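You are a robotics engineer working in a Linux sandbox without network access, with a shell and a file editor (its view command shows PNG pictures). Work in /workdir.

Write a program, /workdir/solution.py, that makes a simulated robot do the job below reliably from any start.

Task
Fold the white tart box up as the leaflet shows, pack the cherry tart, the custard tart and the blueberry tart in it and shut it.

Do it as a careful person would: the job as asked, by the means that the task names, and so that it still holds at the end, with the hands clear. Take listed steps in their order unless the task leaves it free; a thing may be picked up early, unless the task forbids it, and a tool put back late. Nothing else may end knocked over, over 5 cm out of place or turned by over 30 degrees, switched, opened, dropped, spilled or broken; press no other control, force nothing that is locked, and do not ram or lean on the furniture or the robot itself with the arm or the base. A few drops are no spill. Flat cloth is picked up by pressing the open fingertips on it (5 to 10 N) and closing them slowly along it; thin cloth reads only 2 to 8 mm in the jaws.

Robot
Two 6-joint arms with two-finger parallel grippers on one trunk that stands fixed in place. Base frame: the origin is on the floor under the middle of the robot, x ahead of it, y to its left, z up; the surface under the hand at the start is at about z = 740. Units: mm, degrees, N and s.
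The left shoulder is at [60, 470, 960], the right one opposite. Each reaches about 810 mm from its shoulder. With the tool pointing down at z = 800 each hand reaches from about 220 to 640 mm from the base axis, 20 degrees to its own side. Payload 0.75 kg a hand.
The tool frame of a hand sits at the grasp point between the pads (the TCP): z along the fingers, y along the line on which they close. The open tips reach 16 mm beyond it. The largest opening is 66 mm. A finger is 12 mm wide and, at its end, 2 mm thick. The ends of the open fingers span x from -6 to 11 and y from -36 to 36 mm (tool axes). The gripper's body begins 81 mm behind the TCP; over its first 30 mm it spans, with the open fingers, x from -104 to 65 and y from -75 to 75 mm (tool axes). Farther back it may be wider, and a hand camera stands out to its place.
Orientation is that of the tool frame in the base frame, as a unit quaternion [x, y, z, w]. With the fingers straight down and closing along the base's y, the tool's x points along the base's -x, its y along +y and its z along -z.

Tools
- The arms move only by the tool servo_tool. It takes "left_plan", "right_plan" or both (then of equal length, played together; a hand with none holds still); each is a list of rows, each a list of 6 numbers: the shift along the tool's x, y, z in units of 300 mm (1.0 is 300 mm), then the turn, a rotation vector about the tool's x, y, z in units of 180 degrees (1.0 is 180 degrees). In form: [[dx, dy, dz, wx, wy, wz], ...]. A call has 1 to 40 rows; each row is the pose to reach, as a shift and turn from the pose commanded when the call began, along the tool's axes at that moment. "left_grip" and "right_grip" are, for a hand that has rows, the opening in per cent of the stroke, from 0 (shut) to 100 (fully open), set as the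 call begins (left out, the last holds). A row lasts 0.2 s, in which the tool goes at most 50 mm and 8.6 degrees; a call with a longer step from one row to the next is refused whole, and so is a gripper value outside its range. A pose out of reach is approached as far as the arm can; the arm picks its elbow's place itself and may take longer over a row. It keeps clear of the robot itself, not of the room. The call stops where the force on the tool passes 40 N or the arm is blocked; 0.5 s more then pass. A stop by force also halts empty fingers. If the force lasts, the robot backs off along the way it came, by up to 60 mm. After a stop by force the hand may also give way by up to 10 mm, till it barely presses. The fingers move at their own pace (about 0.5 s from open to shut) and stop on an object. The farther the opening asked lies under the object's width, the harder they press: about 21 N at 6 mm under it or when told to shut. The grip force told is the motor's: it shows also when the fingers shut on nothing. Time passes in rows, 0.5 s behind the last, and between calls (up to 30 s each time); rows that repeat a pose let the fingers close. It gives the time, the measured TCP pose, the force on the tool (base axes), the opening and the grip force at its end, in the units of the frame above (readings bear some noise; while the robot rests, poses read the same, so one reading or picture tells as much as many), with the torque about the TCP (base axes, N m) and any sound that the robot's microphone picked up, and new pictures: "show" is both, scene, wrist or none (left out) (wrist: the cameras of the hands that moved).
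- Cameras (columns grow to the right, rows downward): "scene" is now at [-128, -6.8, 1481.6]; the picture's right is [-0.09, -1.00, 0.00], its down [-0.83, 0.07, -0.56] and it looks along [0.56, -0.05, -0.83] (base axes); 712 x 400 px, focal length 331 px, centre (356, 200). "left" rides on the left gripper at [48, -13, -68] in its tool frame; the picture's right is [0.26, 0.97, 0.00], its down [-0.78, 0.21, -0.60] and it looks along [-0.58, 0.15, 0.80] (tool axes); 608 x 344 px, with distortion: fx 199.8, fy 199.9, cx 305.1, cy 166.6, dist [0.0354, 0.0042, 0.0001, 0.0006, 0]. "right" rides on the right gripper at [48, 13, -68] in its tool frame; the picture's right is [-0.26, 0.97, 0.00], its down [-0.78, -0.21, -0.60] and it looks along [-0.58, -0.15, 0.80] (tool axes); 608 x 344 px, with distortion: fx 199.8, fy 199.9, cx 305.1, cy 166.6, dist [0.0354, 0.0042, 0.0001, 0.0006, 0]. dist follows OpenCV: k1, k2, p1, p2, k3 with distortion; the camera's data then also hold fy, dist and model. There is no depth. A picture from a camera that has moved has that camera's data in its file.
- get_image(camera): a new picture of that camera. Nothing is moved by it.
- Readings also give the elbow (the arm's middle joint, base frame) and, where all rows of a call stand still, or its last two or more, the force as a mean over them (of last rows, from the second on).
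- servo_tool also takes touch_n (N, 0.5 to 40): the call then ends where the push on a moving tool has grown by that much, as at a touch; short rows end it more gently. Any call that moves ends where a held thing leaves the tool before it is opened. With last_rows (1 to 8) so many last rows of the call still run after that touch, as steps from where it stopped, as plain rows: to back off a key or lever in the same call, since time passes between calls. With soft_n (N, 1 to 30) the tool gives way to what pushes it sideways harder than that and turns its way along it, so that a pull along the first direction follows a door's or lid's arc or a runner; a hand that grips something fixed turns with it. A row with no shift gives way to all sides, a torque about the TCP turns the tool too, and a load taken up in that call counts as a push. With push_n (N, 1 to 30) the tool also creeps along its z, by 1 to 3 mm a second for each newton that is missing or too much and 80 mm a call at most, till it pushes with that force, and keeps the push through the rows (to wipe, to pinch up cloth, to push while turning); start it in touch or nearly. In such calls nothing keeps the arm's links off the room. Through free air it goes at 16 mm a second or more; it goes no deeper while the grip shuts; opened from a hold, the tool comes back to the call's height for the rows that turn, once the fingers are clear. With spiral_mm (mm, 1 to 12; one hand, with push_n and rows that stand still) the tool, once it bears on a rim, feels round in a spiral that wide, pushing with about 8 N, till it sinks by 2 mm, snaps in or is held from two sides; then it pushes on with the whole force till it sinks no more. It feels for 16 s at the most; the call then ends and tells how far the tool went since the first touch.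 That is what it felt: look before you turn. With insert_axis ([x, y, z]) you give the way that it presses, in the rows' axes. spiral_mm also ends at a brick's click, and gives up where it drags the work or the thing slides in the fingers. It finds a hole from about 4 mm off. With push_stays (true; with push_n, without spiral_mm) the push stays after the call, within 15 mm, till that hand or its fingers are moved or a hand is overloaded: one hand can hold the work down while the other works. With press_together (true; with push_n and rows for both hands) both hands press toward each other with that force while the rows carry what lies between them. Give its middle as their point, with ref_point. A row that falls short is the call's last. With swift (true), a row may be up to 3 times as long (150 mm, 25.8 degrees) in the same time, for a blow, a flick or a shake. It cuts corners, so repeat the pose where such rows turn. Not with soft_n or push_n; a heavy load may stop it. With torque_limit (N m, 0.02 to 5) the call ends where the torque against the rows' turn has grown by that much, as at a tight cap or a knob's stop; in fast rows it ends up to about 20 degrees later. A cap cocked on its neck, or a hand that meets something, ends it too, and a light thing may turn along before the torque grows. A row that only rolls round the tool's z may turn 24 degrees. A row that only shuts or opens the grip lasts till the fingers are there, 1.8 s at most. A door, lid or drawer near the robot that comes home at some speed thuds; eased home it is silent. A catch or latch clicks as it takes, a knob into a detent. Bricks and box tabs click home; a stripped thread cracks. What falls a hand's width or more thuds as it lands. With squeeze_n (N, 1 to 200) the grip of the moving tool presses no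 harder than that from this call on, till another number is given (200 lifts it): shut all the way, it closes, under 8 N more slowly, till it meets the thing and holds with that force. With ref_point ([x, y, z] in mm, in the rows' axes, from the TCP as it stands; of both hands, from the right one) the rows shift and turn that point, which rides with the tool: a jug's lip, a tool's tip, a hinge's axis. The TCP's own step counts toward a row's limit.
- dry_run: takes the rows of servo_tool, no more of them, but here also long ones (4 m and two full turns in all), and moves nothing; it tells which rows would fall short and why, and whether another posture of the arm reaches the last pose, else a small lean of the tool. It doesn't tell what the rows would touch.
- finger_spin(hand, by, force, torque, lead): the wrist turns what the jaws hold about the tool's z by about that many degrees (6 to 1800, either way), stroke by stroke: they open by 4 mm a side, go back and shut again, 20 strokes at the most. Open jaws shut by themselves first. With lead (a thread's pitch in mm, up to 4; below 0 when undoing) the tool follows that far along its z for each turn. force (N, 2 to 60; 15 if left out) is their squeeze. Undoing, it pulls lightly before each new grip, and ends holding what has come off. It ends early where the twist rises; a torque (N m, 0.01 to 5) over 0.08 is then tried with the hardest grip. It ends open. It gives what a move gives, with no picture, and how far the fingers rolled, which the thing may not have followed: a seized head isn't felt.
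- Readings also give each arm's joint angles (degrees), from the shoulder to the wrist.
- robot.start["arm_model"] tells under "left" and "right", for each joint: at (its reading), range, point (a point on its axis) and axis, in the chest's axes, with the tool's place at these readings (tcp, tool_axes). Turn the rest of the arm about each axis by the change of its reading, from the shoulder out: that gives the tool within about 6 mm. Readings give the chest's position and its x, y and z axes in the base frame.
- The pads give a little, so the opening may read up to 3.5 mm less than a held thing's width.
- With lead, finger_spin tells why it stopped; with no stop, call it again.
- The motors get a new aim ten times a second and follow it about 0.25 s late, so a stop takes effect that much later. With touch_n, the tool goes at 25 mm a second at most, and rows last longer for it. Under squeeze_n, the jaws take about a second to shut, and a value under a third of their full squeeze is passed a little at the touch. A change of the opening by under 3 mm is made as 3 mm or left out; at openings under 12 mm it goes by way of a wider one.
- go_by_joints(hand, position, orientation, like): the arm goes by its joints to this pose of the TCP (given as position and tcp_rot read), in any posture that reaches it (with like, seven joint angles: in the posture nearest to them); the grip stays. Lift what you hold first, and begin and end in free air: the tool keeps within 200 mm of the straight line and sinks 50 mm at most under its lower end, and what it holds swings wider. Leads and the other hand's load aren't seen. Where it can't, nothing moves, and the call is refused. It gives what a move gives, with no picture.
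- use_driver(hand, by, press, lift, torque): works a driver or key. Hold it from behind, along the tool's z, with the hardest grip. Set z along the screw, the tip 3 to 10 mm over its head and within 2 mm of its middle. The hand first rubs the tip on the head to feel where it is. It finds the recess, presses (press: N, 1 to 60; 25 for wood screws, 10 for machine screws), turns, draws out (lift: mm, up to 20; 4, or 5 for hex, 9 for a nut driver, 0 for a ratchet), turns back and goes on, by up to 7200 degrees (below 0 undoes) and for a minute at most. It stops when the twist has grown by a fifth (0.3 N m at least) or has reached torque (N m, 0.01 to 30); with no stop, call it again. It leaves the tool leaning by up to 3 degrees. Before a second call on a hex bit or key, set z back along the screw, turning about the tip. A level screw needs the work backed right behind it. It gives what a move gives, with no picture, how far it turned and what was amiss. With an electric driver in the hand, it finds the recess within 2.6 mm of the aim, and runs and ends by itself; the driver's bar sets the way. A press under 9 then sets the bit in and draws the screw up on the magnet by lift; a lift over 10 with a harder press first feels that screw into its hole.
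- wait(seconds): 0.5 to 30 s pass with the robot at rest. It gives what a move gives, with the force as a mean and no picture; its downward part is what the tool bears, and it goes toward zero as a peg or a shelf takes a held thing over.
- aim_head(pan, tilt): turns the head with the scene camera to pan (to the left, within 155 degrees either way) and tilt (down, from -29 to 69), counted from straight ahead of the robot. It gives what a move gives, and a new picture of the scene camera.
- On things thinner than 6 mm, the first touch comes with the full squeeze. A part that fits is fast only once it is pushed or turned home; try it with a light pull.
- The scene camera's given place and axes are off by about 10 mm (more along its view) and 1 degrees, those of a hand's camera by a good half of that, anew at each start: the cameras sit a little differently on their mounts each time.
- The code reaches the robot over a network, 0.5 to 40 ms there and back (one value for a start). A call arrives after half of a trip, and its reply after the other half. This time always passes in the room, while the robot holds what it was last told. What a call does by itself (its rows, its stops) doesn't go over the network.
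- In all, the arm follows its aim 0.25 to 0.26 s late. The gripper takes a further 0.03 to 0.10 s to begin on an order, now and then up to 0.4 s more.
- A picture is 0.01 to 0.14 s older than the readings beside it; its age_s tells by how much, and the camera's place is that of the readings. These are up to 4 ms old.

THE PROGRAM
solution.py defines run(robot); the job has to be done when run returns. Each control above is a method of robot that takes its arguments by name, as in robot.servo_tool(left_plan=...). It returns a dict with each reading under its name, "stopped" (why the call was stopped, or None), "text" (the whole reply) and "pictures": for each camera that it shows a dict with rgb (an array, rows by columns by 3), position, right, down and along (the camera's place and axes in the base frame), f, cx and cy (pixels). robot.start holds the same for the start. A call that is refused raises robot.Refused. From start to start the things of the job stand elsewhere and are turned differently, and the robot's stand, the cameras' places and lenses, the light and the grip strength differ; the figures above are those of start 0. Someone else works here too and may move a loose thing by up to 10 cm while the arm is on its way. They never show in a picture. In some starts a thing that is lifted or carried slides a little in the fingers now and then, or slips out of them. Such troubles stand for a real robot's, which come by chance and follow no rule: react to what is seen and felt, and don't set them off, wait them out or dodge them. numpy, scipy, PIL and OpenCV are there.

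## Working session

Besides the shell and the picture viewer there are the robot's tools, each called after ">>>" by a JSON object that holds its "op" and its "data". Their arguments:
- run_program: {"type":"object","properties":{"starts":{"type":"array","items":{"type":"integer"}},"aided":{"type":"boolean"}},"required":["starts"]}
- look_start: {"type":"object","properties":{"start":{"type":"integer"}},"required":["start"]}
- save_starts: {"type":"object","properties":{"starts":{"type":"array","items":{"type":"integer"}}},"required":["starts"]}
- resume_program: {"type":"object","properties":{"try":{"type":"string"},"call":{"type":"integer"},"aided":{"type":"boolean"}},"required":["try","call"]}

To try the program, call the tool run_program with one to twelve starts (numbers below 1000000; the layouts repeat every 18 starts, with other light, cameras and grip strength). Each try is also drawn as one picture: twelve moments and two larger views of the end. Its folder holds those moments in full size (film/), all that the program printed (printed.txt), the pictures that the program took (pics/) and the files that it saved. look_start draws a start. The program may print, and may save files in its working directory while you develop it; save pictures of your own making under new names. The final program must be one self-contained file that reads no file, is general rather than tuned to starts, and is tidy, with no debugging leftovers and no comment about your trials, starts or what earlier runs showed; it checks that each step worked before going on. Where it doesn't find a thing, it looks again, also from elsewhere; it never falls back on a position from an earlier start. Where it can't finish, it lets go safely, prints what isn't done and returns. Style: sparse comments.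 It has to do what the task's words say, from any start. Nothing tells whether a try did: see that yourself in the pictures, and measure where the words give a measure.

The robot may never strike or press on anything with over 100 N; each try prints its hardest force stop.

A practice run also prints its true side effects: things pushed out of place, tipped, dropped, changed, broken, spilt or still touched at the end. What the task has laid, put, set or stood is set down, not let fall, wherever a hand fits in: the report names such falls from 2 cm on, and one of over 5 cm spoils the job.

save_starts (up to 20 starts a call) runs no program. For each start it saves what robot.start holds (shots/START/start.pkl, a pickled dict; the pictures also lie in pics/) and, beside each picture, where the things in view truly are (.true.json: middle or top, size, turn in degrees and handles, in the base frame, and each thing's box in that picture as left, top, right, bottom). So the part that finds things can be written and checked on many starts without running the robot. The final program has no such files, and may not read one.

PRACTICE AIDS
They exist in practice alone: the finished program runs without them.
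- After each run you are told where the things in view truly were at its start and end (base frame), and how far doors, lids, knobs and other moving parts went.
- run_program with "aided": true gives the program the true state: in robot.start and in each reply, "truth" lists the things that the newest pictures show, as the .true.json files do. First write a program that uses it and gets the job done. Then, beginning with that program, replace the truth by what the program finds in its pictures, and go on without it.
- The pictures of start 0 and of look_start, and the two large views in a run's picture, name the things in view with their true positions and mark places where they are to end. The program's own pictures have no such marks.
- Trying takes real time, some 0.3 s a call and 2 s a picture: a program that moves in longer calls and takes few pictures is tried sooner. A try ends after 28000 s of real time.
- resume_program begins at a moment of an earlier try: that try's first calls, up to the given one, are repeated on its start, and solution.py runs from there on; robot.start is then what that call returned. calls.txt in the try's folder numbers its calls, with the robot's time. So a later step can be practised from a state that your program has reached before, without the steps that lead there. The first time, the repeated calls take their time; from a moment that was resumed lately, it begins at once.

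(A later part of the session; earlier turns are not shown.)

>>> {"op": "run_program", "data": {"starts": [62,64,69,70,57,63,55,67,59,61,65,66], "aided": true}}

```text
start 62: the program crashed; ended at 81 s after 35 calls; force stops 0; side effects: none; picture: runs/075_start62/film.png
truly, at the start (base frame, mm): white tart box middle [397.0, 5.0, 741.0], turned -4.0 degrees; cherry tart middle [278.0, -252.0, 751.0], turned 103.0 degrees; white tart box inside top [397.0, 6.0, 743.0], turned -4.0 degrees; custard tart middle [487.0, -296.0, 751.0], turned 114.0 degrees; blueberry tart middle [589.0, -265.0, 751.0], turned 117.0 degrees; white tart box left side middle [286.0, 12.0, 741.0], turned to -0.0 degrees (shut 90.0, open 0.0); white tart box back wall middle [404.0, 120.0, 741.0], turned to -0.0 degrees (shut 90.0, open 0.0); white tart box left back ear middle [294.0, 127.0, 741.0], turned to 0.0 degrees (shut 90.0, open 0.0); white tart box front wall middle [389.0, -111.0, 741.0], turned to -0.0 degrees (shut 90.0, open 0.0); white tart box left front ear middle [279.0, -103.0, 741.0], turned to -0.0 degrees (shut 90.0, open 0.0); white tart box right side middle [507.0, -3.0, 741.0], turned to -0.0 degrees (shut 90.0, open 0.0); white tart box wall top middle [387.0, -141.0, 741.0], turned to -0.0 degrees (shut 90.0, open 0.0); white tart box right back ear middle [514.0, 112.0, 741.0], turned to 0.0 degrees (shut 90.0, open 0.0); white tart box inner wall middle [385.0, -170.0, 741.0], turned to -0.0 degrees (shut 90.0, open 0.0); white tart box right front ear middle [499.0, -118.0, 741.0], turned to -0.0 degrees (shut 90.0, open 0.0); white tart box lid middle [411.0, 230.0, 741.0], turned to 0.0 degrees (shut 90.0, open 0.0)
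truly, at the end (base frame, mm): white tart box middle [397.0, 5.0, 741.0], turned -4.0 degrees; cherry tart middle [278.0, -252.0, 751.0], turned 103.0 degrees; white tart box inside top [397.0, 6.0, 743.0], turned -4.0 degrees; blueberry tart middle [589.0, -265.0, 751.0], turned 117.0 degrees; white tart box back wall middle [404.0, 120.0, 741.0], turned to -0.0 degrees (shut 90.0, open 0.0); white tart box left back ear middle [294.0, 127.0, 741.0], turned to 0.0 degrees (shut 90.0, open 0.0); white tart box left side middle [286.0, 12.0, 741.0], turned to -0.0 degrees (shut 90.0, open 0.0); white tart box right back ear middle [514.0, 112.0, 741.0], turned to 0.0 degrees (shut 90.0, open 0.0); white tart box lid flap middle [418.0, 336.0, 741.0], turned to 0.0 degrees (shut 90.0, open 0.0); white tart box lid middle [411.0, 230.0, 741.0], turned to 0.0 degrees (shut 90.0, open 0.0); white tart box right side middle [507.0, -3.0, 741.0], turned to -0.0 degrees (shut 90.0, open 0.0); white tart box left lid wing middle [312.0, 240.0, 741.0], turned to 0.0 degrees (shut 90.0, open 0.0); white tart box right lid wing middle [512.0, 227.0, 741.0], turned to 0.0 degrees (shut 90.0, open 0.0); white tart box front wall middle [389.0, -111.0, 741.0], turned to -0.0 degrees (shut 90.0, open 0.0); white tart box left front ear middle [279.0, -103.0, 741.0], turned to -0.0 degrees (shut 90.0, open 0.0); white tart box wall top middle [387.0, -141.0, 741.0], turned to -0.0 degrees (shut 90.0, open 0.0)
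truly, parts that move: white tart box left side turns from 90 (shut) to 0 (open) degrees: -0 at the start, -0 to -0 on the way, -0 at the end; white tart box back wall turns from 90 (shut) to 0 (open) degrees: -0 at the start, -0 to -0 on the way, -0 at the end; white tart box left back ear turns from 90 (shut) to 0 (open) degrees: 0 at the start, 0 to 0 on the way, 0 at the end; white tart box front wall turns from 90 (shut) to 0 (open) degrees: -0 at the start, -0 to -0 on the way, -0 at the end; white tart box left front ear turns from 90 (shut) to 0 (open) degrees: -0 at the start, -0 to -0 on the way, -0 at the end; white tart box right side turns from 90 (shut) to 0 (open) degrees: -0 at the start, -0 to -0 on the way, -0 at the end; white tart box wall top turns from 90 (shut) to 0 (open) degrees: -0 at the start, -0 to -0 on the way, -0 at the end; white tart box right back ear turns from 90 (shut) to 0 (open) degrees: 0 at the start, 0 to 0 on the way, 0 at the end
# 29 (397 5 -94) err [-11.6  -6.   -0.8] sh0.92
calls 35 real 74
Traceback (most recent call last):
  File "solution.py", line 2153, in run
    try: script(j)
         ~~~~~~^^^
  File "solution.py", line 2156, in script
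    def script(s): s.do()
                   ~~~~^^
  File "solution.py", line 2024, in do
    stage()
    ~~~~~^^
  File "solution.py", line 2003, in fold_box
    self.get_bearings()
    ~~~~~~~~~~~~~~~~~^^
  File "solution.py", line 2122, in get_bearings
    if not STATE: super().get_bearings()
                  ~~~~~~~~~~~~~~~~~~~~^^
  File "solution.py", line 1063, in get_bearings
    self.survey(8)
    ~~~~~~~~~~~^^^
  File "solution.py", line 2120, in survey
    super().survey(n)
    ~~~~~~~~~~~~~~^^^
  File "solution.py", line 1115, in survey
    self.sight(hand)
    ~~~~~~~~~~^^^^^^
  File "solution.py", line 2082, in sight
    n=len(s.calibration.sights); super().sight(name); s.robot.log[-1]['tag']='sight'
                                 ~~~~~~~~~~~~~^^^^^^
  File "solution.py", line 1069, in sight
    view, box = self.view(name, (15, 3)), Box(self.box.base, self.box.angle)
                ~~~~~~~~~^^^^^^^^^^^^^^^
  File "solution.py", line 2085, in view
    v=super().view(name,slack); e=s.robot.log[-1]; e['camera']=v.camera
  File "solution.py", line 1034, in view
    camera = self.calibration.camera(name, self.calibration.joints(name, picture))
  File "solution.py", line 874, in camera
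    return fk(name, joints + arm.error(joints)) @ self.mounts[name] @ nudge(arm.cal[12:])
                             ~~~~~~~~~^^^^^^^^
  File "solution.py", line 209, in error
    return cal[:6] + cal[6:12] * gravity_torque(self.hand, q)
                                 ~~~~~~~~~~~~~~^^^^^^^^^^^^^^
  File "solution.py", line 171, in gravity_torque
    T, P, A = chain(hand, q)
              ~~~~~^^^^^^^^^
  File "solution.py", line 133, in chain
    R1 = rz(s * q[0])
                ~^^^
TypeError: 'NoneType' object is not subscriptable

start 64: the program ran to its end; ended at 1560 s after 940 calls; force stops 0; side effects: none; picture: runs/075_start64/film.png
truly, at the start (base frame, mm): white tart box middle [427.0, 34.0, 741.0], turned 1.0 degrees; cherry tart middle [333.0, -248.0, 751.0], turned -47.0 degrees; white tart box inside top [427.0, 36.0, 743.0], turned 1.0 degrees; custard tart middle [454.0, -297.0, 751.0], turned -66.0 degrees; blueberry tart middle [640.0, -253.0, 751.0], turned 46.0 degrees; white tart box left side middle [316.0, 32.0, 741.0], turned to -0.0 degrees (shut 90.0, open 0.0); white tart box left front ear middle [318.0, -83.0, 741.0], turned to -0.0 degrees (shut 90.0, open 0.0); white tart box left back ear middle [315.0, 148.0, 741.0], turned to 0.0 degrees (shut 90.0, open 0.0); white tart box inner wall middle [430.0, -141.0, 741.0], turned to -0.0 degrees (shut 90.0, open 0.0); white tart box front wall middle [429.0, -82.0, 741.0], turned to -0.0 degrees (shut 90.0, open 0.0); white tart box wall top middle [429.0, -112.0, 741.0], turned to -0.0 degrees (shut 90.0, open 0.0); white tart box back wall middle [426.0, 150.0, 741.0], turned to -0.0 degrees (shut 90.0, open 0.0); white tart box left lid wing middle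 [324.0, 262.0, 741.0], turned to 0.0 degrees (shut 90.0, open 0.0); white tart box right side middle [538.0, 36.0, 741.0], turned to -0.0 degrees (shut 90.0, open 0.0); white tart box right front ear middle [539.0, -79.0, 741.0], turned to -0.0 degrees (shut 90.0, open 0.0); white tart box lid middle [424.0, 260.0, 741.0], turned to 0.0 degrees (shut 90.0, open 0.0)
truly, at the end (base frame, mm): white tart box wall top middle [447.0, -111.0, 795.0], turned to 80.5 degrees (shut 90.0, open 0.0); white tart box front wall middle [448.0, -114.0, 768.0], turned to 89.6 degrees (shut 90.0, open 0.0); white tart box inner wall middle [447.0, -107.0, 769.0], turned to 98.6 degrees (shut 90.0, open 0.0); white tart box back wall middle [425.0, 64.0, 768.0], turned to 87.8 degrees (shut 90.0, open 0.0)
truly, parts that move: white tart box left side turns from 90 (shut) to 0 (open) degrees: -0 at the start, -0 to 158.2 on the way, 90.2 at the end; white tart box left front ear turns from 90 (shut) to 0 (open) degrees: -0 at the start, -69.7 to 149.6 on the way, 89.6 at the end; white tart box left back ear turns from 90 (shut) to 0 (open) degrees: 0 at the start, -69.7 to 149.7 on the way, 90.1 at the end; white tart box inner wall turns from 90 (shut) to 0 (open) degrees: -0 at the start, -0 to 109.9 on the way, 98.6 at the end; white tart box front wall turns from 90 (shut) to 0 (open) degrees: -0 at the start, -0.1 to 90.5 on the way, 89.6 at the end; white tart box wall top turns from 90 (shut) to 0 (open) degrees: -0 at the start, -0 to 97 on the way, 80.5 at the end; white tart box back wall turns from 90 (shut) to 0 (open) degrees: -0 at the start, -1.2 to 90.5 on the way, 87.8 at the end; white tart box left lid wing turns from 90 (shut) to 0 (open) degrees: 0 at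 the start, 0 to 156.8 on the way, 90.6 at the end
in row 5 (right hand): the held thing left the tool
  NOTE 492 stopped in row 5 (right hand): the held thing left the tool
  NOTE 495 stopped in row 4 (right hand): the held thing left the tool
  NOTE 506 heard: click, click
# 509 (398 -31 -81) fro=90 top=80 inn=99 ns=90 nfe=90 fs=90 ffe=90 err [-2.2 -0.2 -0.6] sh0.88
== 515 fold the far back ear t987
# 527 (397 -30 -82) err [-1.5  1.2 -0.3] sh0.67
# 539 (399 -29 -82) fbe=88 err [-2.3  1.2 -0.3] sh0.89
== 540 fold the near back ear t1057
# 555 (400 -30 -82) nbe=87 err [-2.4  1.  -0.5] sh0.78 SAW nbe=74/87
# 559 (400 -29 -82) err [-2.4  1.7 -0.5] sh0.81 SAW nbe=76/87
# 570 (400 -30 -82) nbe=89 err [-2.5  1.8 -0.4] sh0.80
== 577 fold the far wing t1183
# 603 (393 -30 -81) fw=28 err [-2.2  1.2 -0.3] sh0.70
# 630 (392 -29 -81) fw=93 err [-2.   0.4 -0.3] sh0.76
== 631 fold the near wing t1288
  slide 634 to (435 -15 -82)
# 670 (435 -14 -81) nw=15 err [-2.4  0.5 -0.8] sh0.93
# 695 (437 -16 -82) nw=45 err [-2.5  0.3 -0.8] sh0.91
# 720 (434 -15 -83) nw=93 err [-2.1 -0.1 -0.6] sh0.72 SAW nw=97/93
== 721 fold the flap t1438
# 724 (434 -15 -83) err [-2.1  0.2 -0.6] sh0.93 SAW nw=97/93
  NOTE 742 stopped in row 2 (left hand): the held thing left the tool
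# 750 (436 -22 -82) fla=30 err [-2.4 -0.2 -0.5] sh0.92 SAW nw=97/93
# 754 (436 -22 -82) err [-2.3  0.1 -0.5] sh0.94 SAW nw=97/93
# 775 (436 -22 -82) fla=63 err [-2.   0.1 -0.6] sh0.92 SAW nw=97/93
== 778 raise the back wall t1526
# 781 (436 -22 -82) err [-2.4 -0.8 -0.3] sh0.91 SAW nw=97/93
# 790 (436 -22 -82) err [-1.4  0.5 -0.3] sh0.71 SAW nw=99/93
# 802 (437 -22 -82) bac=18 err [-2.  -0.2  0. ] sh0.74 SAW nw=98/91
# 806 (437 -22 -82) err [-2.8  1.5 -0.4] sh0.74 SAW nw=95/91
# 817 (437 -22 -82) bac=38 err [-2.9  0.8 -0.5] sh0.74
== 824 pack t1648
  carry 828 cherry right [ 310. -272.] -> [404.  13.] slants [16, 16]
  carry 852 custard right [ 512. -282.] -> [411. -58.] slants [8, 8]
  carry 874 blueberry right [ 638. -254.] -> [461. -20.] slants [16, 16]
== 895 shut the lid t1761
# 912 (436 -24 -83) lid=58 fla=62 err [-1.9  0.9 -0.1] sh0.64
    915 tipped d(1 2 0.1) nw=91 fw=92 l F[-1.  1.  1.] m[-2.  5.  1.] w54/0 r F[-0.  2.  0.] m[ 1. -0.  1.] w40/0
    925 tucked d(2 2 0.3) fla=94 nw=91 fw=92 l F[-1.  1.  1.] m[-1.  2.  1.] w54/0 r F[ 0. -1. -0.] m[-1. -1.  1.] w56/0
# 926 (437 -25 -83) lid=84 fla=94 err [-3.2 -0.5 -0.3] sh0.68
# 940 (436 -25 -83) bac=88 lid=84 fla=85 nw=91 fw=92 err [-2.9 -0.6 -0.7] sh0.93
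The box is folded, packed and shut.
calls 940 real 1888

start 69: the program ran to its end; ended at 1610 s after 978 calls; force stops 0; side effects: none; picture: runs/075_start69/film.png
truly, at the start (base frame, mm): white tart box middle [419.0, 229.0, 741.0], turned 44.0 degrees; cherry tart middle [678.0, -130.0, 751.0], turned -157.0 degrees; white tart box inside top [417.0, 230.0, 743.0], turned 44.0 degrees; custard tart middle [540.0, -129.0, 751.0], turned -22.0 degrees; blueberry tart middle [334.0, -10.0, 751.0], turned -121.0 degrees; white tart box left side middle [339.0, 153.0, 741.0], turned to -0.0 degrees (shut 90.0, open 0.0); white tart box right side middle [499.0, 306.0, 741.0], turned to -0.0 degrees (shut 90.0, open 0.0); white tart box front wall middle [499.0, 145.0, 741.0], turned to -0.0 degrees (shut 90.0, open 0.0); white tart box back wall middle [339.0, 313.0, 741.0], turned to -0.0 degrees (shut 90.0, open 0.0); white tart box wall top middle [519.0, 124.0, 741.0], turned to -0.0 degrees (shut 90.0, open 0.0); white tart box left front ear middle [418.0, 70.0, 741.0], turned to -0.0 degrees (shut 90.0, open 0.0); white tart box left back ear middle [259.0, 236.0, 741.0], turned to 0.0 degrees (shut 90.0, open 0.0); leaflet middle [577.0, 420.0, 873.0], turned -49.0 degrees; white tart box right front ear middle [578.0, 222.0, 741.0], turned to -0.0 degrees (shut 90.0, open 0.0); white tart box right back ear middle [419.0, 389.0, 741.0], turned to 0.0 degrees (shut 90.0, open 0.0); white tart box inner wall middle [540.0, 102.0, 741.0], turned to -0.0 degrees (shut 90.0, open 0.0)
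truly, at the end (base frame, mm): leaflet middle [577.0, 420.0, 873.0], turned -49.0 degrees; white tart box wall top middle [450.0, -110.0, 795.0], turned to 80.7 degrees (shut 90.0, open 0.0); white tart box front wall middle [451.0, -113.0, 768.0], turned to 89.5 degrees (shut 90.0, open 0.0); white tart box inner wall middle [449.0, -106.0, 769.0], turned to 98.5 degrees (shut 90.0, open 0.0); white tart box left side middle [349.0, -45.0, 768.0], turned to 90.5 degrees (shut 90.0, open 0.0); white tart box back wall middle [410.0, 62.0, 768.0], turned to 87.7 degrees (shut 90.0, open 0.0)
truly, parts that move: white tart box left side turns from 90 (shut) to 0 (open) degrees: -0 at the start, -0 to 158.7 on the way, 90.5 at the end; white tart box right side turns from 90 (shut) to 0 (open) degrees: -0 at the start, -0 to 156.5 on the way, 90.1 at the end; white tart box front wall turns from 90 (shut) to 0 (open) degrees: -0 at the start, -0.1 to 90.5 on the way, 89.5 at the end; white tart box back wall turns from 90 (shut) to 0 (open) degrees: -0 at the start, -0.6 to 90.5 on the way, 87.7 at the end; white tart box wall top turns from 90 (shut) to 0 (open) degrees: -0 at the start, -0.3 to 97 on the way, 80.7 at the end; white tart box left front ear turns from 90 (shut) to 0 (open) degrees: -0 at the start, -71.1 to 149.5 on the way, 89.6 at the end; white tart box left back ear turns from 90 (shut) to 0 (open) degrees: 0 at the start, -71.1 to 149.4 on the way, 90 at the end; white tart box right front ear turns from 90 (shut) to 0 (open) degrees: -0 at the start, -64.2 to 149.6 on the way, 89.6 at the end
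rd: click, click
== 568 fold the far back ear t1023
# 590 (395 -25 -75) fbe=87 err [ 3.9 -2.7 -0.3] sh0.75
== 591 fold the near back ear t1091
# 604 (395 -25 -75) nbe=87 err [ 3.7 -3.2 -0.4] sh0.66
== 611 fold the far wing t1157
# 638 (387 -27 -75) fw=25 err [ 4.5 -3.9 -0.2] sh0.58
# 666 (387 -27 -75) fw=91 err [ 4.3 -3.3 -0.4] sh0.63
== 667 fold the near wing t1258
  tarts off 670 {'ch': array([ 2., -5.]), 'cu': array([ 2., -4.]), 'bl': array([ 1., -6.])}
  slide 670 to (435 -15 -82)
# 711 (432 -14 -82) nw=34 err [ 4.  -3.7 -0.4] sh0.80
# 736 (430 -14 -82) nw=92 err [ 4.2 -4.1 -0.4] sh0.65 SAW nw=97/92
== 737 fold the flap t1373
  NOTE 758 stopped in row 2 (left hand): the held thing left the tool
# 766 (431 -21 -82) fla=31 err [ 4.6 -3.9 -0.5] sh0.84
# 789 (432 -21 -82) fla=64 err [ 5.1 -4.1 -0.2] sh0.80
== 792 raise the back wall t1456
  tarts off 793 {'ch': array([ 2., -5.]), 'cu': array([ 2., -4.]), 'bl': array([ 1., -6.])}
  slide 793 to (435 -30 -76)
# 829 (430 -24 -77) bac=18 err [ 3.6 -4.6  0. ] sh0.68
# 845 (430 -24 -77) bac=38 err [ 3.9 -3.4 -0.1] sh0.65
== 852 pack t1601
  tarts off 853 {'ch': array([ 2., -5.]), 'cu': array([ 2., -4.]), 'bl': array([ 1., -6.])}
  carry 862 cherry right [ 678. -147.] -> [400.   4.] slants [42, 33]
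  tarts off 882 {'cu': array([ 2., -4.]), 'bl': array([ 1., -6.]), 'ch': array([1., 2.])}
  carry 885 custard right [ 555. -250.] -> [415. -65.] slants [8, 8]
# 906 (430 -24 -77) err [ 4.2 -4.5 -0.4] sh0.75 SAW nw=95/90
  tarts off 907 {'bl': array([ 1., -6.]), 'ch': array([1., 2.]), 'cu': array([ 2., -5.])}
  carry 910 blueberry right [ 620. -265.] -> [461. -23.] slants [8, 8]
# 930 (430 -24 -77) err [ 4.3 -4.6 -0.4] sh0.75 SAW nw=96/90
  tarts off 931 {'ch': array([1., 2.]), 'cu': array([ 2., -5.]), 'bl': array([ 6., -6.])}
== 931 shut the lid t1725
# 934 (430 -24 -77) err [ 4.4 -4.3 -0.3] sh0.72 SAW nw=96/90
# 941 (430 -24 -77) err [ 3.3 -5.1 -0.4] sh0.53 SAW nw=96/90
# 949 (430 -25 -77) lid=60 fla=63 err [ 4.1 -3.4 -0.8] sh0.63 SAW nw=96/90
    952 tipped d(-4 -3 0.8) lid=60 nw=90 fw=91 fbe=87 l F[-0.  0.  1.] m[-1.  7.  1.] w54/0 r F[0. 0. 0.] m[-0. -1. -2.] w40/0
    963 tucked d(-3 -3 1.1) fla=94 nw=90 fw=91 fbe=87 l F[-2.  1. -0.] m[-1.  5.  2.] w54/0 r F[-1.  2.  0.] m[-0.  2.  1.] w56/0
# 964 (431 -26 -77) lid=84 fla=94 err [ 3.6 -3.4 -0.7] sh0.51 SAW nw=96/90
# 978 (430 -26 -77) bac=88 lid=84 fla=85 nw=90 fw=91 err [ 4.9 -4.6 -0.9] sh0.78 SAW bac=83/88
The box is folded, packed and shut.
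calls 978 real 1851

start 70: the program ran to its end; ended at 1678 s after 1024 calls; force stops 1, the hardest at 40 N; side effects: none; picture: runs/075_start70/film.png
truly, at the start (base frame, mm): white tart box middle [363.0, 350.0, 741.0], turned 70.0 degrees; cherry tart middle [478.0, 130.0, 751.0], turned -104.0 degrees; white tart box inside top [362.0, 350.0, 743.0], turned 70.0 degrees; custard tart middle [562.0, -8.0, 751.0], turned 80.0 degrees; blueberry tart middle [368.0, 55.0, 751.0], turned 75.0 degrees; white tart box back wall middle [255.0, 390.0, 741.0], turned to -0.0 degrees (shut 90.0, open 0.0); white tart box left side middle [325.0, 246.0, 741.0], turned to -0.0 degrees (shut 90.0, open 0.0); white tart box left back ear middle [217.0, 286.0, 741.0], turned to 0.0 degrees (shut 90.0, open 0.0); white tart box right side middle [401.0, 454.0, 741.0], turned to -0.0 degrees (shut 90.0, open 0.0); white tart box right back ear middle [293.0, 493.0, 741.0], turned to 0.0 degrees (shut 90.0, open 0.0); white tart box front wall middle [472.0, 310.0, 741.0], turned to -0.0 degrees (shut 90.0, open 0.0); white tart box left front ear middle [433.0, 207.0, 741.0], turned to -0.0 degrees (shut 90.0, open 0.0); white tart box lid middle [151.0, 428.0, 741.0], turned to 0.0 degrees (shut 90.0, open 0.0); white tart box wall top middle [500.0, 300.0, 741.0], turned to -0.0 degrees (shut 90.0, open 0.0); white tart box right front ear middle [509.0, 414.0, 741.0], turned to -0.0 degrees (shut 90.0, open 0.0); white tart box inner wall middle [528.0, 290.0, 741.0], turned to -0.0 degrees (shut 90.0, open 0.0)
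truly, at the end (base frame, mm): leaflet middle [573.0, 525.0, 873.0], turned -34.0 degrees; white tart box back wall middle [412.0, 89.0, 768.0], turned to 88.4 degrees (shut 90.0, open 0.0); white tart box wall top middle [448.0, -83.0, 795.0], turned to 78.8 degrees (shut 90.0, open 0.0); white tart box front wall middle [448.0, -86.0, 768.0], turned to 89.6 degrees (shut 90.0, open 0.0); white tart box inner wall middle [447.0, -79.0, 770.0], turned to 100.2 degrees (shut 90.0, open 0.0)
truly, parts that move: white tart box back wall turns from 90 (shut) to 0 (open) degrees: -0 at the start, -0.7 to 90.5 on the way, 88.4 at the end; white tart box left side turns from 90 (shut) to 0 (open) degrees: -0 at the start, -0.1 to 158 on the way, 89.6 at the end; white tart box left back ear turns from 90 (shut) to 0 (open) degrees: 0 at the start, -69 to 135.9 on the way, 90 at the end; white tart box right side turns from 90 (shut) to 0 (open) degrees: -0 at the start, -0 to 155.8 on the way, 89.7 at the end; white tart box right back ear turns from 90 (shut) to 0 (open) degrees: 0 at the start, -60.6 to 150.6 on the way, 87.3 at the end; white tart box front wall turns from 90 (shut) to 0 (open) degrees: -0 at the start, -0.1 to 90.5 on the way, 89.6 at the end; white tart box left front ear turns from 90 (shut) to 0 (open) degrees: -0 at the start, -69 to 149.5 on the way, 89.9 at the end; white tart box lid turns from 90 (shut) to 0 (open) degrees: 0 at the start, -0.2 to 93.8 on the way, 93.8 at the end
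 sh0.66
  NOTE 719 stopped in row 2 (left hand): the held thing left the tool
# 727 (426 9 -79) fw=43 err [ 1.7 -0.1 -0.2] sh0.65
# 753 (426 8 -79) fw=96 err [ 2.2 -0.3 -0.4] sh0.61
== 754 fold the near wing t1437
# 783 (426 8 -80) nw=38 err [ 1.8 -0.6 -0.2] sh0.73
# 808 (425 9 -80) nw=92 err [ 1.1 -0.6 -0.3] sh0.65 SAW nw=98/92
== 809 fold the flap t1529
# 812 (425 9 -80) err [ 1.9 -0.7 -0.1] sh0.83 SAW nw=97/92
  NOTE 829 stopped in row 2 (left hand): the held thing left the tool
# 837 (431 -0 -79) fla=40 err [ 1.6 -0.7 -0.3] sh0.82 SAW nw=96/92
# 841 (431 -0 -79) err [ 1.5 -0.7 -0.3] sh0.82 SAW nw=96/92
# 859 (431 -1 -79) fla=63 err [ 1.9 -0.6 -0.6] sh0.79
== 862 raise the back wall t1609
# 884 (432 1 -78) bac=19 err [ 1.3  1.  -0.5] sh0.63 SAW lid=-0/6
# 888 (432 1 -78) err [1.2 1.  0.2] sh0.70 SAW bac=25/19 SAW lid=-0/6
# 899 (432 2 -78) bac=36 err [ 0.9 -2.  -0. ] sh0.55 SAW bac=45/36 SAW lid=-0/13 SAW fla=68/63 SAW nbe=80/84
== 906 pack t1722
  tarts off 907 {'bl': array([6., 2.]), 'cu': array([9., 0.]), 'ch': array([6., 3.])}
  carry 910 cherry left [611. 268.] -> [400.  32.] slants [8, 8]
# 930 (430 3 -78) err [ 1.2 -1.4  0.6] sh0.64 SAW bac=43/35 SAW lid=-0/12 SAW fla=68/63
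  tarts off 931 {'bl': array([6., 2.]), 'cu': array([9., 0.]), 'ch': array([-2.,  0.])}
  carry 934 custard left [602. 138.] -> [413. -35.] slants [24, 24]
# 952 (430 3 -78) err [ 1.5 -1.4  0.5] sh0.67 SAW bac=43/35 SAW lid=-0/12 SAW fla=68/63
  tarts off 953 {'bl': array([6., 2.]), 'ch': array([-1.,  0.]), 'cu': array([ 2., -3.])}
  carry 956 blueberry left [605. 203.] -> [459.   7.] slants [16, 16]
# 974 (430 3 -78) err [ 1.6 -1.4  0.4] sh0.66 SAW bac=43/35 SAW lid=-0/12 SAW fla=69/63
  tarts off 975 {'ch': array([-1.,  0.]), 'cu': array([ 2., -3.]), 'bl': array([5., 1.])}
== 975 shut the lid t1832
# 978 (430 3 -78) err [ 2.2 -1.3  0.5] sh0.58 SAW bac=43/35 SAW fla=70/63
# 985 (430 3 -79) err [1.1 0.4 0.7] sh0.49 SAW lid=-0/12 SAW fla=70/63
# 993 (430 3 -78) lid=59 fla=63 err [ 2.1 -0.1 -0.7] sh0.60
    996 tipped d(-0 -2 0.7) top=79 inn=100 fw=90 fbe=87 l F[-1. -0.  0.] m[-2.  4.  1.] w54/0 r F[-1.  1.  1.] m[-1.  1.  0.] w40/0
    1009 tucked d(-1 -1 1.0) top=79 inn=100 fla=94 fw=90 fbe=87 l F[-0.  0. -1.] m[-0.  2.  1.] w54/0 r F[-0. -2.  0.] m[-2. -1.  3.] w56/0
# 1010 (431 3 -78) lid=84 fla=94 err [ 2.6  0.1 -0.4] sh0.53
# 1024 (430 2 -78) bac=88 lid=84 fla=86 nw=92 fw=90 err [ 1.  -2.  -0.7] sh0.82 SAW bac=84/88
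The box is folded, packed and shut.
calls 1024 real 1958

start 57: the program ran to its end; ended at 1469 s after 899 calls; force stops 0; side effects: none; picture: runs/075_start57/film.png
truly, at the start (base frame, mm): white tart box middle [462.0, 34.0, 741.0], turned -17.0 degrees; cherry tart middle [267.0, -274.0, 751.0], turned -86.0 degrees; white tart box inside top [463.0, 36.0, 743.0], turned -17.0 degrees; custard tart middle [369.0, -310.0, 751.0], turned -54.0 degrees; blueberry tart middle [545.0, -369.0, 751.0], turned -43.0 degrees; white tart box left side middle [356.0, 66.0, 741.0], turned to -0.0 degrees (shut 90.0, open 0.0); white tart box inner wall middle [411.0, -134.0, 741.0], turned to -0.0 degrees (shut 90.0, open 0.0); white tart box left front ear middle [323.0, -44.0, 741.0], turned to -0.0 degrees (shut 90.0, open 0.0); white tart box wall top middle [420.0, -105.0, 741.0], turned to -0.0 degrees (shut 90.0, open 0.0); white tart box front wall middle [428.0, -77.0, 741.0], turned to -0.0 degrees (shut 90.0, open 0.0); white tart box left back ear middle [390.0, 176.0, 741.0], turned to 0.0 degrees (shut 90.0, open 0.0); white tart box right front ear middle [534.0, -108.0, 741.0], turned to -0.0 degrees (shut 90.0, open 0.0); white tart box back wall middle [496.0, 145.0, 741.0], turned to -0.0 degrees (shut 90.0, open 0.0); white tart box left lid wing middle [433.0, 283.0, 741.0], turned to 0.0 degrees (shut 90.0, open 0.0); white tart box right side middle [568.0, 2.0, 741.0], turned to -0.0 degrees (shut 90.0, open 0.0)
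truly, at the end (base frame, mm): white tart box middle [440.0, -23.0, 741.0], turned 7.0 degrees; white tart box wall top middle [449.0, -109.0, 795.0], turned to 80.4 degrees (shut 90.0, open 0.0); white tart box front wall middle [450.0, -112.0, 768.0], turned to 89.6 degrees (shut 90.0, open 0.0); white tart box inner wall middle [449.0, -105.0, 769.0], turned to 98.7 degrees (shut 90.0, open 0.0); white tart box back wall middle [429.0, 66.0, 768.0], turned to 87.8 degrees (shut 90.0, open 0.0)
truly, parts that move: white tart box left side turns from 90 (shut) to 0 (open) degrees: -0 at the start, -0 to 158.4 on the way, 89.7 at the end; white tart box inner wall turns from 90 (shut) to 0 (open) degrees: -0 at the start, -0.1 to 107.7 on the way, 98.7 at the end; white tart box left front ear turns from 90 (shut) to 0 (open) degrees: -0 at the start, -69.6 to 149.8 on the way, 89.6 at the end; white tart box wall top turns from 90 (shut) to 0 (open) degrees: -0 at the start, -1 to 97.6 on the way, 80.4 at the end; white tart box front wall turns from 90 (shut) to 0 (open) degrees: -0 at the start, -0.1 to 90.5 on the way, 89.6 at the end; white tart box left back ear turns from 90 (shut) to 0 (open) degrees: 0 at the start, -69.6 to 149.6 on the way, 90.1 at the end; white tart box right front ear turns from 90 (shut) to 0 (open) degrees: -0 at the start, -69.3 to 150.6 on the way, 89.6 at the end; white tart box back wall turns from 90 (shut) to 0 (open) degrees: -0 at the start, -1.2 to 90.5 on the way, 87.8 at the end
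ol
# 338 (438 6 -76) inn=18 err [-1.3 -0.7  0.1] sh0.88
== 342 fold the far front ear t628
  slide 343 to (395 -30 -82)
# 384 (403 -33 -81) ffe=87 err [-0.6 -0.5  0.1] sh0.90
== 385 fold the near front ear t724
# 398 (403 -33 -81) nfe=87 err [-0.2 -0.9 -0. ] sh0.91
== 404 lock the front wall t788
  NOTE 442 stopped in row 4 (right hand): the held thing left the tool
  NOTE 451 heard: click, click
# 455 (402 -30 -81) fro=90 top=80 inn=99 ns=90 nfe=90 fs=90 ffe=90 err [-0.8 -1.1  0.1] sh0.91
== 461 fold the far back ear t919
# 464 (398 -27 -82) err [-0.9 -2.7  0.1] sh0.87
# 471 (398 -27 -82) err [-0.6  0.5  0.1] sh0.72
# 483 (398 -26 -82) fbe=88 err [-1.2 -0.2 -0.1] sh0.89
== 484 fold the near back ear t988
# 499 (398 -24 -81) nbe=87 err [-1.5  0.2 -0. ] sh0.80 SAW nbe=79/87
== 506 fold the far wing t1059
# 509 (397 -25 -81) err [-1.3  1.3  0.1] sh0.73 SAW nbe=79/87
# 531 (396 -25 -81) fw=2 err [-0.9  0.9  0.1] sh0.74 SAW nbe=81/87
# 535 (396 -25 -81) err [-1.2  1.5  0.2] sh0.72 SAW nbe=82/87
# 557 (387 -27 -81) fw=30 err [-1.6 -0.1 -0.2] sh0.71
# 584 (386 -27 -81) fw=90 err [-1.5  0.1 -0. ] sh0.74
== 585 fold the near wing t1194
  slide 588 to (435 -15 -82)
  NOTE 622 stopped in row 2 (left hand): the held thing left the tool
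# 630 (439 -12 -82) nw=25 err [-1.2 -0.4 -0.3] sh0.92
  NOTE 648 stopped in row 2 (left hand): the held thing left the tool
# 657 (443 -13 -83) nw=60 err [-1.6 -0.3 -0.4] sh0.83
# 679 (441 -13 -83) nw=94 err [-1.7 -1.1 -0.1] sh0.79
== 680 fold the flap t1348
# 706 (443 -18 -83) fla=31 err [-1.1  0.1 -0.1] sh0.92
# 729 (444 -18 -83) fla=62 err [-1.4 -0.2  0.1] sh0.91
== 732 raise the back wall t1428
# 755 (445 -18 -83) bac=17 err [-1.7 -0.  -0.2] sh0.85
# 772 (445 -17 -83) bac=38 err [-2.   0.  -0.1] sh0.85
== 779 pack t1551
  carry 783 cherry right [ 268. -277.] -> [412.  17.] slants [24, 24]
  carry 807 custard right [ 369. -312.] -> [418. -56.] slants [8, 8]
  carry 831 blueberry right [ 546. -370.] -> [466. -20.] slants [8, 8]
== 852 shut the lid t1663
# 870 (440 -24 -84) lid=58 fla=62 err [-0.8 -0.8  0. ] sh0.62
    873 tipped d(-1 1 -0.0) nw=91 fw=90 l F[-0.  1.  1.] m[-4.  7. -1.] w54/0 r F[1. 1. 0.] m[ 1. -2.  1.] w40/0
    884 tucked d(-2 2 0.5) nw=91 fw=90 l F[ 0.  0. -0.] m[-1.  3.  0.] w54/0 r F[-1.  1. -0.] m[-2. -0.  0.] w56/0
# 885 (441 -22 -83) lid=86 fla=92 err [-0.2 -1.6  0.2] sh0.66
# 899 (439 -23 -83) bac=88 lid=86 fla=85 nw=91 fw=90 err [-1.8 -1.3 -0.4] sh0.91
The box is folded, packed and shut.
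calls 899 real 1784

start 63: the program ran to its end; ended at 1546 s after 940 calls; force stops 1, the hardest at 45 N; side effects: none; picture: runs/075_start63/film.png
truly, at the start (base frame, mm): white tart box middle [331.0, 216.0, 741.0], turned 52.0 degrees; cherry tart middle [510.0, -100.0, 751.0], turned 136.0 degrees; white tart box inside top [330.0, 217.0, 743.0], turned 52.0 degrees; custard tart middle [456.0, -14.0, 751.0], turned 125.0 degrees; blueberry tart middle [616.0, 189.0, 751.0], turned -122.0 degrees; white tart box left front ear middle [354.0, 58.0, 741.0], turned to -0.0 degrees (shut 90.0, open 0.0); white tart box right side middle [399.0, 303.0, 741.0], turned to -0.0 degrees (shut 90.0, open 0.0); white tart box front wall middle [422.0, 145.0, 741.0], turned to -0.0 degrees (shut 90.0, open 0.0); white tart box left side middle [263.0, 128.0, 741.0], turned to -0.0 degrees (shut 90.0, open 0.0); white tart box wall top middle [446.0, 127.0, 741.0], turned to -0.0 degrees (shut 90.0, open 0.0); white tart box right front ear middle [490.0, 233.0, 741.0], turned to -0.0 degrees (shut 90.0, open 0.0); white tart box back wall middle [239.0, 287.0, 741.0], turned to -0.0 degrees (shut 90.0, open 0.0); white tart box inner wall middle [469.0, 109.0, 741.0], turned to -0.0 degrees (shut 90.0, open 0.0); white tart box right back ear middle [308.0, 374.0, 741.0], turned to 0.0 degrees (shut 90.0, open 0.0); leaflet middle [509.0, 516.0, 873.0], turned -46.0 degrees; white tart box lid middle [152.0, 355.0, 741.0], turned to 0.0 degrees (shut 90.0, open 0.0)
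truly, at the end (base frame, mm): white tart box middle [432.0, -26.0, 741.0], turned 13.0 degrees; leaflet middle [509.0, 516.0, 873.0], turned -46.0 degrees; white tart box wall top middle [450.0, -110.0, 795.0], turned to 80.4 degrees (shut 90.0, open 0.0); white tart box front wall middle [451.0, -113.0, 768.0], turned to 89.5 degrees (shut 90.0, open 0.0); white tart box inner wall middle [449.0, -106.0, 769.0], turned to 98.7 degrees (shut 90.0, open 0.0); white tart box back wall middle [412.0, 62.0, 768.0], turned to 87.8 degrees (shut 90.0, open 0.0); white tart box left side middle [349.0, -44.0, 768.0], turned to 89.7 degrees (shut 90.0, open 0.0)
truly, parts that move: white tart box left front ear turns from 90 (shut) to 0 (open) degrees: -0 at the start, -68.3 to 149.9 on the way, 89.6 at the end; white tart box right side turns from 90 (shut) to 0 (open) degrees: -0 at the start, -0 to 157.8 on the way, 90.2 at the end; white tart box front wall turns from 90 (shut) to 0 (open) degrees: -0 at the start, -0.1 to 90.7 on the way, 89.5 at the end; white tart box left side turns from 90 (shut) to 0 (open) degrees: -0 at the start, -0 to 157.8 on the way, 89.7 at the end; white tart box wall top turns from 90 (shut) to 0 (open) degrees: -0 at the start, -0 to 96.9 on the way, 80.4 at the end; white tart box right front ear turns from 90 (shut) to 0 (open) degrees: -0 at the start, -68.1 to 150.6 on the way, 89.6 at the end; white tart box back wall turns from 90 (shut) to 0 (open) degrees: -0 at the start, -0.9 to 90.5 on the way, 87.8 at the end; white tart box inner wall turns from 90 (shut) to 0 (open) degrees: -0 at the start, -0 to 109.3 on the way, 98.7 at the end
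), 'cu': array([2., 2.])}
  slide 590 to (435 -15 -82)
# 630 (429 -20 -83) nw=28 err [5.1 6.8 0.7] sh0.88
# 658 (428 -20 -83) nw=91 err [4.6 6.7 0.7] sh0.70 SAW nw=96/91
== 659 fold the flap t1273
  NOTE 680 stopped in row 4 (left hand): the held thing left the tool
# 691 (426 -20 -83) fla=23 err [4.9 6.4 0.8] sh0.85
# 711 (425 -20 -83) fla=29 err [5.6 6.5 0.7] sh0.84
  NOTE 727 stopped in row 2 (left hand): the force on the tool passed its limit at 45 N 
fold the flap: the left hand was stopped (stopped in row 2 (left hand): the force on the tool passed its limit at 45 N (the readings are from after the stop); the commanded pose is now the measured one)
# 731 (428 -39 -83) fla=33 err [5.2 6.5 0.7] sh0.89
# 756 (428 -39 -83) fla=62 err [5.2 6.8 0.6] sh0.86
== 759 raise the back wall t1414
  tarts off 760 {'bl': array([0., 6.]), 'ch': array([8., 8.]), 'cu': array([2., 2.])}
  slide 760 to (435 -15 -76)
# 798 (431 -22 -77) bac=17 err [5.3 6.8 0.9] sh0.72 SAW nw=96/90
# 814 (432 -21 -77) bac=38 err [4.1 7.9 0.9] sh0.75
== 821 pack t1560
  tarts off 822 {'bl': array([0., 6.]), 'ch': array([8., 8.]), 'cu': array([2., 2.])}
  carry 825 cherry right [ 594. -213.] -> [402.  17.] slants [16, 16]
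# 846 (431 -23 -78) err [4.  7.3 0.9] sh0.80 SAW nw=95/90
  tarts off 847 {'bl': array([0., 6.]), 'cu': array([2., 2.]), 'ch': array([4., 5.])}
  carry 850 custard left [574.  99.] -> [417. -53.] slants [24, 24]
# 867 (433 -23 -77) err [4.2 6.1 0.9] sh0.80 SAW fla=66/62 SAW nw=95/90
  tarts off 868 {'bl': array([0., 6.]), 'ch': array([5., 5.]), 'cu': array([7., 2.])}
  carry 871 blueberry left [618. 198.] -> [464. -10.] slants [16, 16]
# 890 (433 -23 -77) err [4.5 6.1 0.9] sh0.80 SAW fla=67/62 SAW nw=95/90
  tarts off 891 {'ch': array([5., 5.]), 'cu': array([10.,  5.]), 'bl': array([4., 7.])}
== 891 shut the lid t1681
# 894 (433 -23 -77) err [4.5 6.6 0.8] sh0.79 SAW fla=68/62 SAW nw=95/90
# 902 (433 -23 -77) err [5.  6.3 0.8] sh0.62 SAW fla=68/62 SAW nw=95/90
# 910 (433 -25 -77) lid=54 fla=62 err [4.7 7.  0.9] sh0.66 SAW nw=95/90
    913 tipped d(6 -6 -0.9) nw=90 fw=93 l F[-0.  1.  0.] m[-3.  6.  2.] w54/0 r F[ 0. -1. -0.] m[ 1. -2.  2.] w40/0
    925 tucked d(5 -6 -0.6) nw=90 fw=93 l F[-0.  1.  0.] m[-1.  2.  3.] w54/0 r F[-2.  3. -0.] m[-2. -0. -1.] w56/0
# 926 (433 -24 -77) lid=86 fla=92 err [5.4 6.6 0.9] sh0.55 SAW nw=95/90
# 940 (432 -26 -77) bac=88 lid=86 fla=85 nw=90 fw=93 err [5.4 5.9 0.6] sh0.79 SAW bac=84/88
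The box is folded, packed and shut.
calls 940 real 1809

start 55: the program ran to its end; ended at 466 s after 302 calls; force stops 4, the hardest at 55 N; side effects: none; picture: runs/075_start55/film.png
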